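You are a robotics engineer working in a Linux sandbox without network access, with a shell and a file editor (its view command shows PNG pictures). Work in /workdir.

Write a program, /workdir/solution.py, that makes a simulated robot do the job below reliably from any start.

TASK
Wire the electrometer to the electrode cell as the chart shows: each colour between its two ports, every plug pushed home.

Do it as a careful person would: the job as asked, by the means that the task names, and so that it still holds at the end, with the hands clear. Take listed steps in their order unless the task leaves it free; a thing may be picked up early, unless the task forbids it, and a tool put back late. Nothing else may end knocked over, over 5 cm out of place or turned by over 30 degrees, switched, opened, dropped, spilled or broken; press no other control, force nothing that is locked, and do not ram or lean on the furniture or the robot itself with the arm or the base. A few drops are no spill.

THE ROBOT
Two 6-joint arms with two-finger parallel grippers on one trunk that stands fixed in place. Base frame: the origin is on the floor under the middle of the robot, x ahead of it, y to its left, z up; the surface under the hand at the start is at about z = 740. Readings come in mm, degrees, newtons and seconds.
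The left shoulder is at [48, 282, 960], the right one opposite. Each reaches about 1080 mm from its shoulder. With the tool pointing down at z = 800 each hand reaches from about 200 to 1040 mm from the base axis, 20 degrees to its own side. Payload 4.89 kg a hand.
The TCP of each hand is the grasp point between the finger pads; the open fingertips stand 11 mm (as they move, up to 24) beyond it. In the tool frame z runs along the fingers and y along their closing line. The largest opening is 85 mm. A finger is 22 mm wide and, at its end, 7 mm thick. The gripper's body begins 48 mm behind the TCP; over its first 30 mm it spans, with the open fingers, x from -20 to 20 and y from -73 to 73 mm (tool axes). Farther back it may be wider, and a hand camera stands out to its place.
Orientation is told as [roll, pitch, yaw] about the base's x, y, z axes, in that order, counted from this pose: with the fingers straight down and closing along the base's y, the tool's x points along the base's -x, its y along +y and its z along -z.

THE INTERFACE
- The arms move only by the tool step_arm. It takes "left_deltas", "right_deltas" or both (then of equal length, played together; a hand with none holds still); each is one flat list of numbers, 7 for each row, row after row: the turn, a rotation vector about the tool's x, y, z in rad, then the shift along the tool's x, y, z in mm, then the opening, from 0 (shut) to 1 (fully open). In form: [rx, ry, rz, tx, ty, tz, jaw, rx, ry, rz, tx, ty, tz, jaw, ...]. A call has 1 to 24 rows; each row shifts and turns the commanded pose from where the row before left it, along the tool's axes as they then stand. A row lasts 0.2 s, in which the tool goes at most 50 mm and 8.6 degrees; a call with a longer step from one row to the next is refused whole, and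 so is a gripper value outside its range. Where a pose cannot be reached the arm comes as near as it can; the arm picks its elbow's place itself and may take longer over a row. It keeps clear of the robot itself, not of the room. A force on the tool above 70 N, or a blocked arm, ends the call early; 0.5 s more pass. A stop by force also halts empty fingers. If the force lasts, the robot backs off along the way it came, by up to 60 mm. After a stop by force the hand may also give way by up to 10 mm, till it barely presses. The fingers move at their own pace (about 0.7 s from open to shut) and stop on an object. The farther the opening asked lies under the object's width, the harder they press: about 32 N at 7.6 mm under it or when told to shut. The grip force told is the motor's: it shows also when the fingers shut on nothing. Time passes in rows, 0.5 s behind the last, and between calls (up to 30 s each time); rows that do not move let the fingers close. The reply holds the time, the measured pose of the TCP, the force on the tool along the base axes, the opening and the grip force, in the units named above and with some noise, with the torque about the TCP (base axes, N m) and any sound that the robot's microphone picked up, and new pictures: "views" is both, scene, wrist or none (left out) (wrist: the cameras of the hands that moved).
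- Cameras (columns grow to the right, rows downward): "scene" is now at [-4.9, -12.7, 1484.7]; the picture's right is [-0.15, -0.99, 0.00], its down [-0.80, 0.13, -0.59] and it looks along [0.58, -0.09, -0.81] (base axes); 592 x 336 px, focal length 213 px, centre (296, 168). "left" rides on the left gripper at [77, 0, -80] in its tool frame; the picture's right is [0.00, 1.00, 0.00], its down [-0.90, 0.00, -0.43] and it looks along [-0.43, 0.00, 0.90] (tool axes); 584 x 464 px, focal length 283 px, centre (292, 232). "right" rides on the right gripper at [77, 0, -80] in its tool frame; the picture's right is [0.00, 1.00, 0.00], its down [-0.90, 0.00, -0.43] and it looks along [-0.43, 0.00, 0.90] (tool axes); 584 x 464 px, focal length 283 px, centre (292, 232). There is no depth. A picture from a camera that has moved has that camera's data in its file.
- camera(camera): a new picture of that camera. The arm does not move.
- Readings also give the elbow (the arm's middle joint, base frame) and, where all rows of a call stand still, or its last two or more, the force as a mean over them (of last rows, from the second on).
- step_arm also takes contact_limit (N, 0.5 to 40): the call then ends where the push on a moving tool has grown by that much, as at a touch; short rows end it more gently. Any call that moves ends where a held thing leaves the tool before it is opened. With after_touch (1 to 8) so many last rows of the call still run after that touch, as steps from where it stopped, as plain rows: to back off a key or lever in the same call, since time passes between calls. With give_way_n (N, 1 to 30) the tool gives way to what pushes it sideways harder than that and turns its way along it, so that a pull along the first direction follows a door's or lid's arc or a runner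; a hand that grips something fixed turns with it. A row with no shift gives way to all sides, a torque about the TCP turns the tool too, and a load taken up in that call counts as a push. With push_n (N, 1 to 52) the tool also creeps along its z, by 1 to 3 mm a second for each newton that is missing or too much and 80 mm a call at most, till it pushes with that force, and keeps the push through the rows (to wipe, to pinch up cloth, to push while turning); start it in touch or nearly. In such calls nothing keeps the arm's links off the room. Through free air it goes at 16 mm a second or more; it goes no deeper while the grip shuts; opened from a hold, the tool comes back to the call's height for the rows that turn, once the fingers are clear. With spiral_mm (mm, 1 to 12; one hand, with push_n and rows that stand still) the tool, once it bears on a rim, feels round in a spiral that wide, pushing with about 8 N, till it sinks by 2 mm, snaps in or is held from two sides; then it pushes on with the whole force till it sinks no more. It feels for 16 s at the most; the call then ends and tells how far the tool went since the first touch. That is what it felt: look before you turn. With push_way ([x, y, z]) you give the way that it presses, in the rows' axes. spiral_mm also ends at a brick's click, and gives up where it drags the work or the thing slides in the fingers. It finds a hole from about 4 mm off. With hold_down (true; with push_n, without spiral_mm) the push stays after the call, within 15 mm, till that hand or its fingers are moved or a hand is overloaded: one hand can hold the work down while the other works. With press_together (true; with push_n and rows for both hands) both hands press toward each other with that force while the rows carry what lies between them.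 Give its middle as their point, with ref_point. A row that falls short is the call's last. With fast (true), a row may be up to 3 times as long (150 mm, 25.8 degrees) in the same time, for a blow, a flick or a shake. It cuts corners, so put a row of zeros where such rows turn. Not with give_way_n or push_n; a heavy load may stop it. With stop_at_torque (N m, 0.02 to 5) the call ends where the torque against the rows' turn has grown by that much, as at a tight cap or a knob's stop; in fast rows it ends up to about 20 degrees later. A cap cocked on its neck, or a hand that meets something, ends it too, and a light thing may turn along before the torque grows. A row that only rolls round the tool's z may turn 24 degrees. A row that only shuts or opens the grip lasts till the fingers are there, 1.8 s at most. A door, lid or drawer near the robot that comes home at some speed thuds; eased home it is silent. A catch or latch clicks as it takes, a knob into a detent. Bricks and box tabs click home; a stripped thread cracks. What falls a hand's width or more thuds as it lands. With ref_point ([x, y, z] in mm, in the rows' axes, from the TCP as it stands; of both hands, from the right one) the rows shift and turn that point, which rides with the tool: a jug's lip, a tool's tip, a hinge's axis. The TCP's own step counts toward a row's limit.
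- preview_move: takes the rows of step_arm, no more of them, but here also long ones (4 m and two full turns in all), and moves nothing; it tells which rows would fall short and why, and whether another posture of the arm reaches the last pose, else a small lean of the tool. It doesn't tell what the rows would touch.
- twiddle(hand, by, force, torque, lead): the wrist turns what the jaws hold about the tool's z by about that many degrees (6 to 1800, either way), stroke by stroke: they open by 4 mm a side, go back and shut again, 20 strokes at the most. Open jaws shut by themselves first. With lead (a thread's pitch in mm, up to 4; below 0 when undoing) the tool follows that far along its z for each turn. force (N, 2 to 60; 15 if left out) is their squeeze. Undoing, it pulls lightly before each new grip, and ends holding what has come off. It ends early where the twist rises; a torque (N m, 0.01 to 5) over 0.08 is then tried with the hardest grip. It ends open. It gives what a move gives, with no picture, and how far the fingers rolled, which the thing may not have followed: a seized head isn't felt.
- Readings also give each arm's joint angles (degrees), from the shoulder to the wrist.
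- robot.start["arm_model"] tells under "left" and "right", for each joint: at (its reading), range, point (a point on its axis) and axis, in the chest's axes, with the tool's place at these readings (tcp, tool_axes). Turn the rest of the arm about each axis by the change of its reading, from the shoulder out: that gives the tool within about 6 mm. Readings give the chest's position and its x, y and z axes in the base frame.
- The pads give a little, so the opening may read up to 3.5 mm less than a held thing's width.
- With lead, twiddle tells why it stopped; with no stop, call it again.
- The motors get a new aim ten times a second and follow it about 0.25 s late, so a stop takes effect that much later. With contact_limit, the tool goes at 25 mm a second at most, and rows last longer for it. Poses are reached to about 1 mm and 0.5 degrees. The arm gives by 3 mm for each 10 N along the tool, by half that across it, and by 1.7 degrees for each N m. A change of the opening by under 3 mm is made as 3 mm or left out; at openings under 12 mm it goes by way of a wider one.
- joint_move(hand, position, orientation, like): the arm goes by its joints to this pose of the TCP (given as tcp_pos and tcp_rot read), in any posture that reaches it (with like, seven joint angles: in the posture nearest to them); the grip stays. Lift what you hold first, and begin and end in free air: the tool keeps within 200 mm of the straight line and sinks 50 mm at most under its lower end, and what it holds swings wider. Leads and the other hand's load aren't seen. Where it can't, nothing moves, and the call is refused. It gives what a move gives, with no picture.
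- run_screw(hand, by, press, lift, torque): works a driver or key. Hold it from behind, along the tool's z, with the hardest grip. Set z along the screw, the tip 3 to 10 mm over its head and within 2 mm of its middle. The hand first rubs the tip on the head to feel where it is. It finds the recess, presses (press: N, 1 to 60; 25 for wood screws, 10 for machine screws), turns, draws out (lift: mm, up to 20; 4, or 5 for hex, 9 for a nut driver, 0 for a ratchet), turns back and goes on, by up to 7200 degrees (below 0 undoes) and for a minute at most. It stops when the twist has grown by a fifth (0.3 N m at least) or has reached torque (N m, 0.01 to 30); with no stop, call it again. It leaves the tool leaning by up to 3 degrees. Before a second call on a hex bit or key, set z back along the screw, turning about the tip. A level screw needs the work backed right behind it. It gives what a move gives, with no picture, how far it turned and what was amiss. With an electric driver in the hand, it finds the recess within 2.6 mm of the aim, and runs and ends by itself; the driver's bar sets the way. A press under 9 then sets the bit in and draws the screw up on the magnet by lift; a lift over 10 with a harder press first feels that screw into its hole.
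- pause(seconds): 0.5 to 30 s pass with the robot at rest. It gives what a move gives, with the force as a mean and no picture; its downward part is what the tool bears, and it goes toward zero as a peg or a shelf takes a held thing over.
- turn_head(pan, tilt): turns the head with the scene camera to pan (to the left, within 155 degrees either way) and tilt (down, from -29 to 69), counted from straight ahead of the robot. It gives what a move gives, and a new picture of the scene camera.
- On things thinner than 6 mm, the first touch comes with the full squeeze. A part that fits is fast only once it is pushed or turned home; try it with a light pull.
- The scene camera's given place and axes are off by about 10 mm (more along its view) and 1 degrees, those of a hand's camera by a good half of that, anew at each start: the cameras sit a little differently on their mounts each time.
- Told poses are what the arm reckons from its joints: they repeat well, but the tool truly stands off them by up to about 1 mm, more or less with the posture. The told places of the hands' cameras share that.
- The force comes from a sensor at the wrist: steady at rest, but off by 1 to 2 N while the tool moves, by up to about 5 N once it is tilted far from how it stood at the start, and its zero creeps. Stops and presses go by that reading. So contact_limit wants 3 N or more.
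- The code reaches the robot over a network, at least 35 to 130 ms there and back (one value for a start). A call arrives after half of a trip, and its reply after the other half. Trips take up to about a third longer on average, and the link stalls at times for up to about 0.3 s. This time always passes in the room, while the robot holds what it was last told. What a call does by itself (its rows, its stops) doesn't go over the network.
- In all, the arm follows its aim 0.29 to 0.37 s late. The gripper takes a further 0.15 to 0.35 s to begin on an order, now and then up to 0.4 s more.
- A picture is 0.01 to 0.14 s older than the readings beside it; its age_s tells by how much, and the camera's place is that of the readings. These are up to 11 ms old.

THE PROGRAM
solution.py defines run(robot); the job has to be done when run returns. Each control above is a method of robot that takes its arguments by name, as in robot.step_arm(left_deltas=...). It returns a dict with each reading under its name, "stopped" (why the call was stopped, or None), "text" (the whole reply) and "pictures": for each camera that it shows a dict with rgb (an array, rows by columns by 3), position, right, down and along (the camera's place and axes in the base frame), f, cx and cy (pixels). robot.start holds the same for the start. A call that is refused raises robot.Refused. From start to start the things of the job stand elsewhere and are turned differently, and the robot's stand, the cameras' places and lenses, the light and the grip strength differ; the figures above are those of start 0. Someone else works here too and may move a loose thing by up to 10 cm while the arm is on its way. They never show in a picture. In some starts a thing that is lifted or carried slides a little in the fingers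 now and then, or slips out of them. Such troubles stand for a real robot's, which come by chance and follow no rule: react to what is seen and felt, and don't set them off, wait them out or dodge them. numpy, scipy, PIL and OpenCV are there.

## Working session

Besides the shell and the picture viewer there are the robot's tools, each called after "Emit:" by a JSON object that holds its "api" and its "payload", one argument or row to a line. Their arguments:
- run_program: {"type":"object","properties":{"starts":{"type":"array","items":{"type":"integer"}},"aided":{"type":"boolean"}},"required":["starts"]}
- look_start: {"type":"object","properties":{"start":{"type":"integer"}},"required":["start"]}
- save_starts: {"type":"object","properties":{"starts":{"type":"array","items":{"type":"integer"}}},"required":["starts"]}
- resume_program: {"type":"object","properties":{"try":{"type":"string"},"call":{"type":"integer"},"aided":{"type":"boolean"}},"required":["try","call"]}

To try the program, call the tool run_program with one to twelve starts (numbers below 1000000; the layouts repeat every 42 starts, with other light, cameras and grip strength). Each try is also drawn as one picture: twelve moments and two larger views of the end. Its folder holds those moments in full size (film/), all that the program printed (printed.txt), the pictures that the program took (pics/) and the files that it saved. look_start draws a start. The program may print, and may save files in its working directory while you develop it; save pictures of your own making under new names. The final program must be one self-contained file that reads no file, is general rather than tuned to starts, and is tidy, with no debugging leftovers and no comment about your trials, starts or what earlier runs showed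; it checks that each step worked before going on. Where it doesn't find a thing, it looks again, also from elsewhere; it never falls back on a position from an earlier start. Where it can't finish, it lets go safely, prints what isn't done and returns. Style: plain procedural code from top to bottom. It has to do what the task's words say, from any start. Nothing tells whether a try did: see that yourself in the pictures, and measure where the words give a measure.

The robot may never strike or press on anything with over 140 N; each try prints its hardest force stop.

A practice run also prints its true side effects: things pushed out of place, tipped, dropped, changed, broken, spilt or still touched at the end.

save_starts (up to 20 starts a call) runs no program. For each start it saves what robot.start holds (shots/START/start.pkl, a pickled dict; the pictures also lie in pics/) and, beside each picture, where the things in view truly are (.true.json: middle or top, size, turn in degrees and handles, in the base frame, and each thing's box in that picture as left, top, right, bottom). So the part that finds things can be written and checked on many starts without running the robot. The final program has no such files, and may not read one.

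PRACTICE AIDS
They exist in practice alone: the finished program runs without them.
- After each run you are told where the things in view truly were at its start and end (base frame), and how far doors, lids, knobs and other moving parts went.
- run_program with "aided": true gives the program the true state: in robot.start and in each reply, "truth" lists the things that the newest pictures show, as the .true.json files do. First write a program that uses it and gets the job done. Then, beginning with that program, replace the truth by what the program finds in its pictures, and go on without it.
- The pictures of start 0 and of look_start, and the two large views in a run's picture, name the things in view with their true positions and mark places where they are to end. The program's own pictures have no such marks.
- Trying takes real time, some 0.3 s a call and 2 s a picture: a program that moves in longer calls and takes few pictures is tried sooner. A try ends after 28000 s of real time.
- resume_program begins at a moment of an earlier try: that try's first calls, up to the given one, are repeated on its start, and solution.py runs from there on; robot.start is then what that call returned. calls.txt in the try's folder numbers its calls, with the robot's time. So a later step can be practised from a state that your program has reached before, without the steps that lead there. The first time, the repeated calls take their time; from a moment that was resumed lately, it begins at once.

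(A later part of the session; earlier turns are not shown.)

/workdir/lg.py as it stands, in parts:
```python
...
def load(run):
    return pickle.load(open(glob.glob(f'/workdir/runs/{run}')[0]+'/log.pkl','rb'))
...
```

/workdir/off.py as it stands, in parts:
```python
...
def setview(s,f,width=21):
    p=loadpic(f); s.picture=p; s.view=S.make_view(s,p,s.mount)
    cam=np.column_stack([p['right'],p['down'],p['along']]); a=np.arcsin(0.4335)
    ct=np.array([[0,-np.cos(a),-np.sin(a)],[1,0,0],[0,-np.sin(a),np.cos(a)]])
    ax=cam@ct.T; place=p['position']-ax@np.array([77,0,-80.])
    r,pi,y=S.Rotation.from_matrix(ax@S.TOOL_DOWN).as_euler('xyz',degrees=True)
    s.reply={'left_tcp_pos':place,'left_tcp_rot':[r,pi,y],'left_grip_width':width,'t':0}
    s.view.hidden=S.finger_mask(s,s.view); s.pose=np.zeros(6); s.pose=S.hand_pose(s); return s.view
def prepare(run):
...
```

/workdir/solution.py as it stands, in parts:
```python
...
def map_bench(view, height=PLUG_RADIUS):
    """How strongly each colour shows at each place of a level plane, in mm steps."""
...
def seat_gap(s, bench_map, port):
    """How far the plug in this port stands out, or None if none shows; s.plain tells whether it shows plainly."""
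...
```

View /workdir/v/b.png

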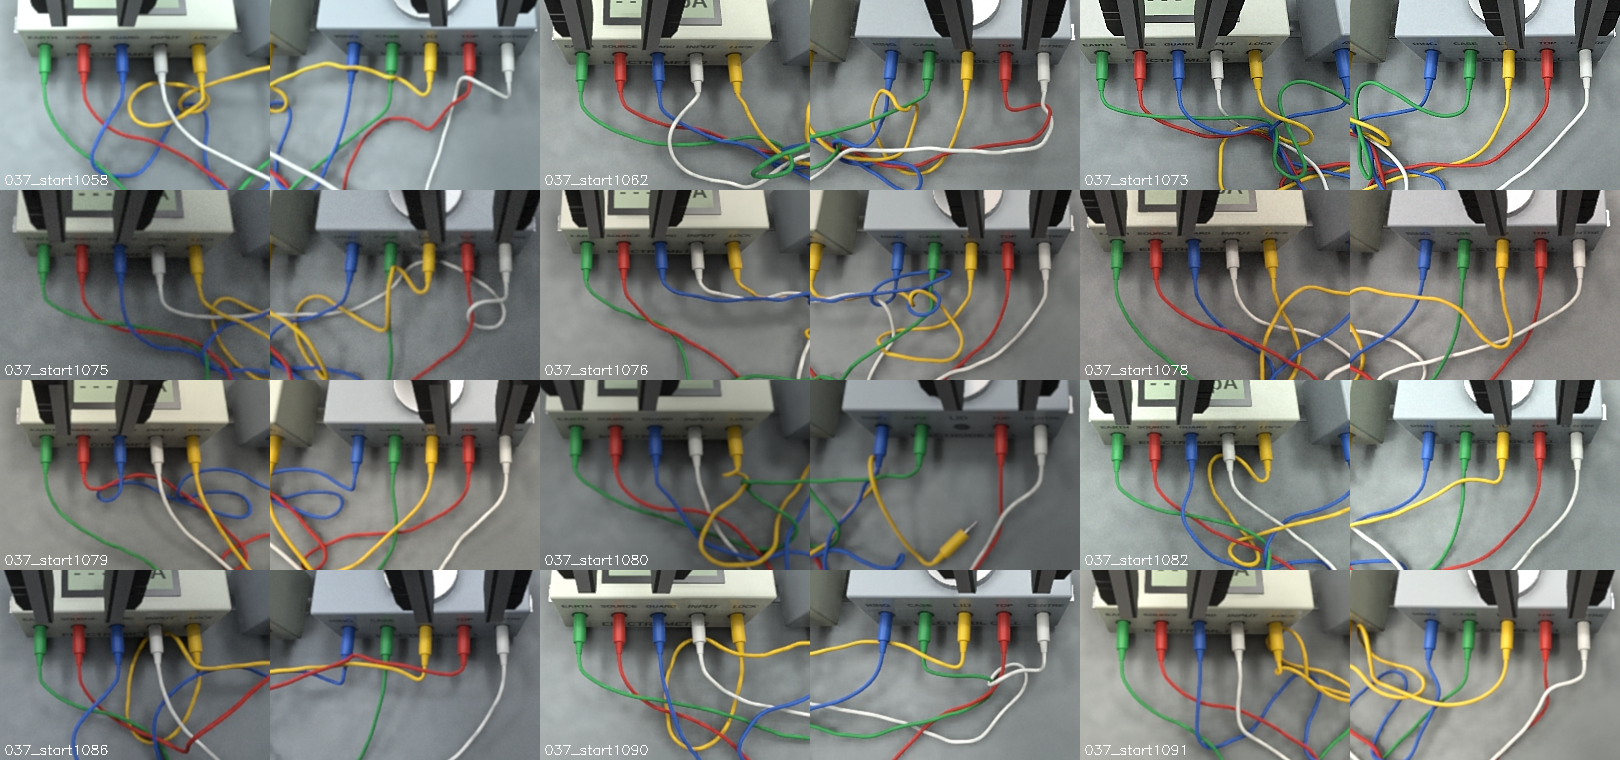

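View /workdir/v/a.png

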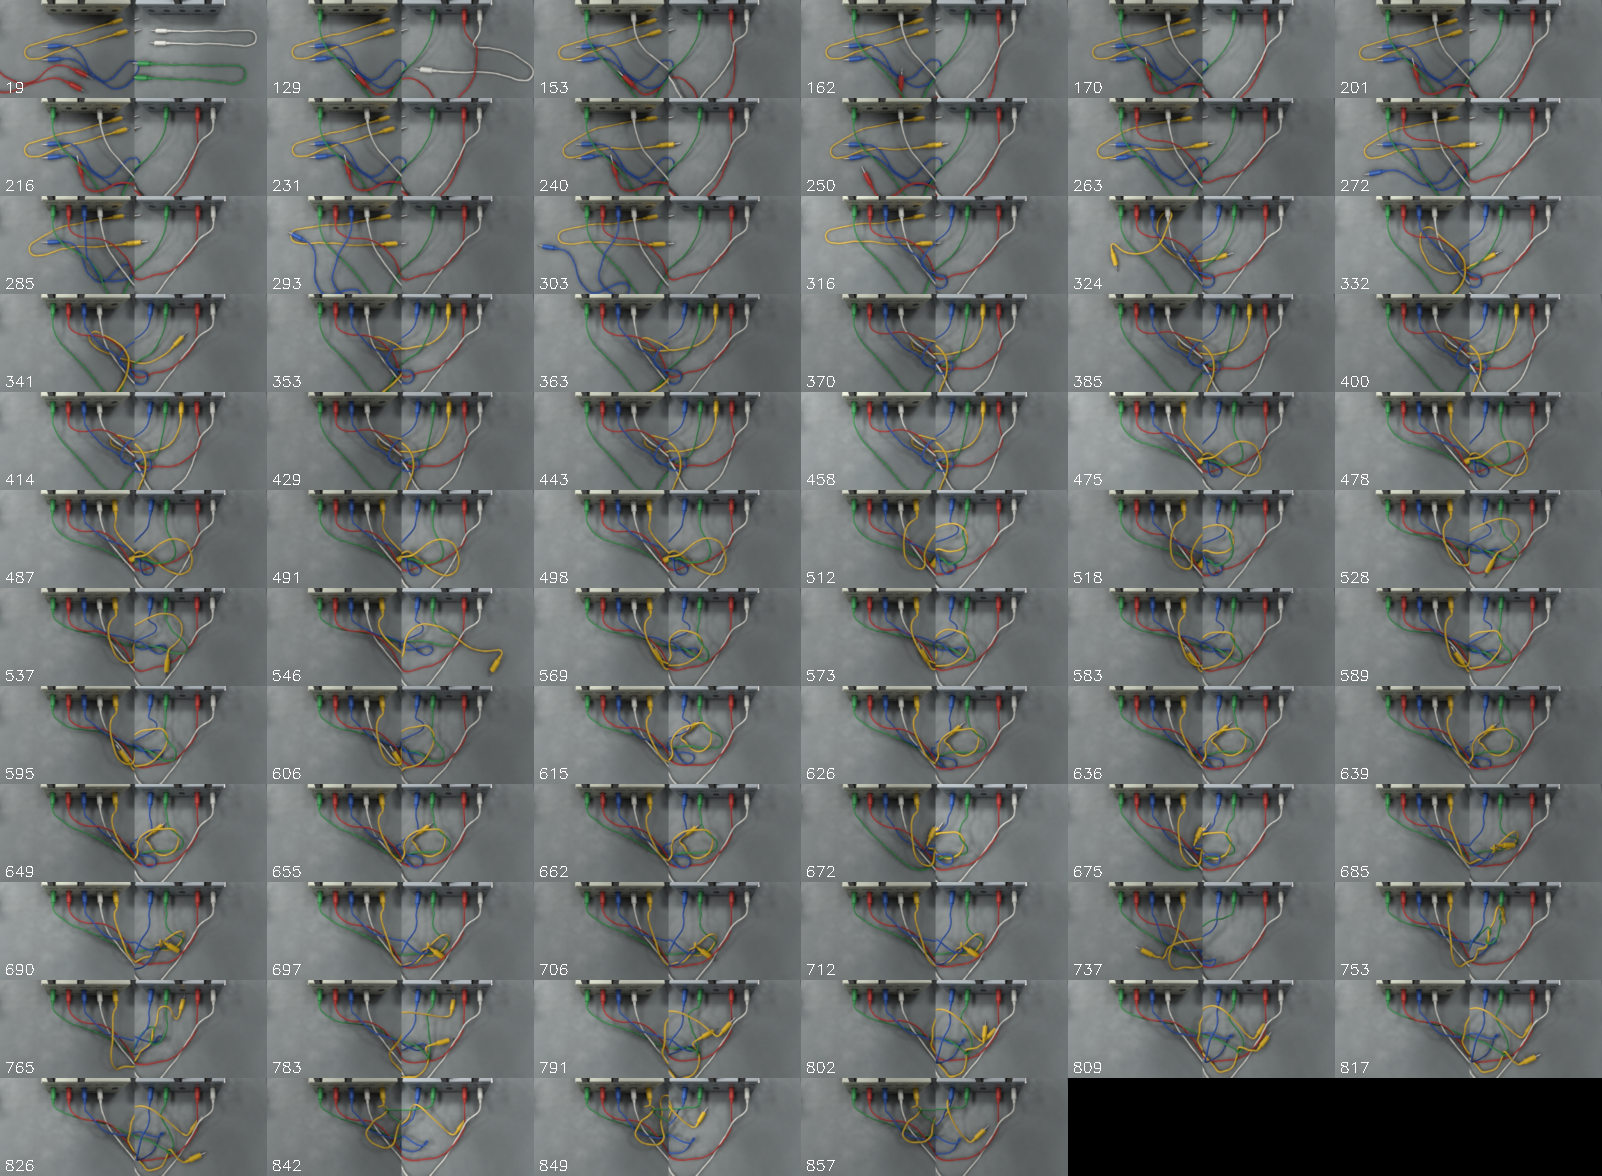

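```bash
cd /workdir && cmp solution.py runs/037_start1090/solution.py && echo "same file as tested" && grep -n -i "truth\|open(\|pickle\|trial\b.*#\|start [0-9]\|debug\|TODO" solution.py; cat > t41.py <<'E'
from off import *
for run in sys.argv[1:]:
    s,rest=prepare(run); s.plain={}; s.gaps={p:0 for p in range(10)}
    high=[f for f in rest if json.load(open(f[:-3]+'json'))['position'][2]>1050][-2:]
    maps=[S.map_bench(setview(s,f),S.PORT_Z) for f in high]
    g=[S.seat_gap(s,min(maps,key=lambda m:abs(m.eye[1]-y)),p) for p,y in enumerate(S.PORT_Y)]
    print(run,' '.join('%5.1f'%x if x is not None else '  -  ' for x in g),''.join(s.wiring[p][0] for p in range(10)))
E
python3 t41.py $(cd runs; ls -d 037_*); python3 - <<'E'
import glob,json,numpy as np
fs=sorted(glob.glob('/workdir/runs/037_start1080/pics/*_left.json'))
P=[json.load(open(f)) for f in fs]
print('survey pictures in 1080:',sum(1060<p['position'][2]<1100 and p['along'][2]<-0.93 for p in P))
E
```

```text
same file as tested
037_start1058  -0.5  -0.4  -0.2  -0.4   0.3  -1.5  -1.5   0.2  -2.0  -1.1 grbwybgyrw
037_start1062   0.2   0.3   0.4  -0.1   0.6   0.1   0.6  -0.0   0.5  -0.0 grbwybgyrw
037_start1073   0.4   0.2   0.2  -0.4  -0.4   0.3  -0.0   0.1  -0.2  -1.1 grbwybgyrw
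037_start1075   0.3   0.5   0.7   0.3   0.7   0.1  -3.5   0.3   0.3  -0.7 grbwybgyrw
037_start1076  -0.0   0.3   0.5  -0.1   0.1   0.6  -2.2   0.3   0.3  -0.7 grbwybgyrw
037_start1078  -0.3  -0.0   0.1  -0.5  -0.2  -0.1  -0.4   0.3   0.4  -1.1 grbwybgyrw
037_start1079  -0.2   0.7   0.7   0.4   0.4  -0.2  -0.1   0.5   0.2  -1.1 grbwybgyrw
037_start1080   0.3   0.5   0.5  -0.3   0.1  -0.1  -0.6   -     0.2  -0.7 grbwybgyrw
037_start1082  -0.2   0.0   0.2  -0.0   0.1   0.0  -0.1  -0.0   0.1  -0.6 grbwybgyrw
037_start1086  -0.6  -0.3   0.2  -0.7   7.3  -9.7  -0.6   0.1   0.2  -0.9 grbwybgyrw
037_start1090  -0.1   0.1   0.2  -0.2   0.6  -1.7  -0.7   0.0   0.1  -1.1 grbwybgyrw
037_start1091  -0.6   0.1  -0.5  -1.1   0.9   0.7  -0.1  -0.4  -0.0  -1.3 grbwybgyrw
survey pictures in 1080: 160
```

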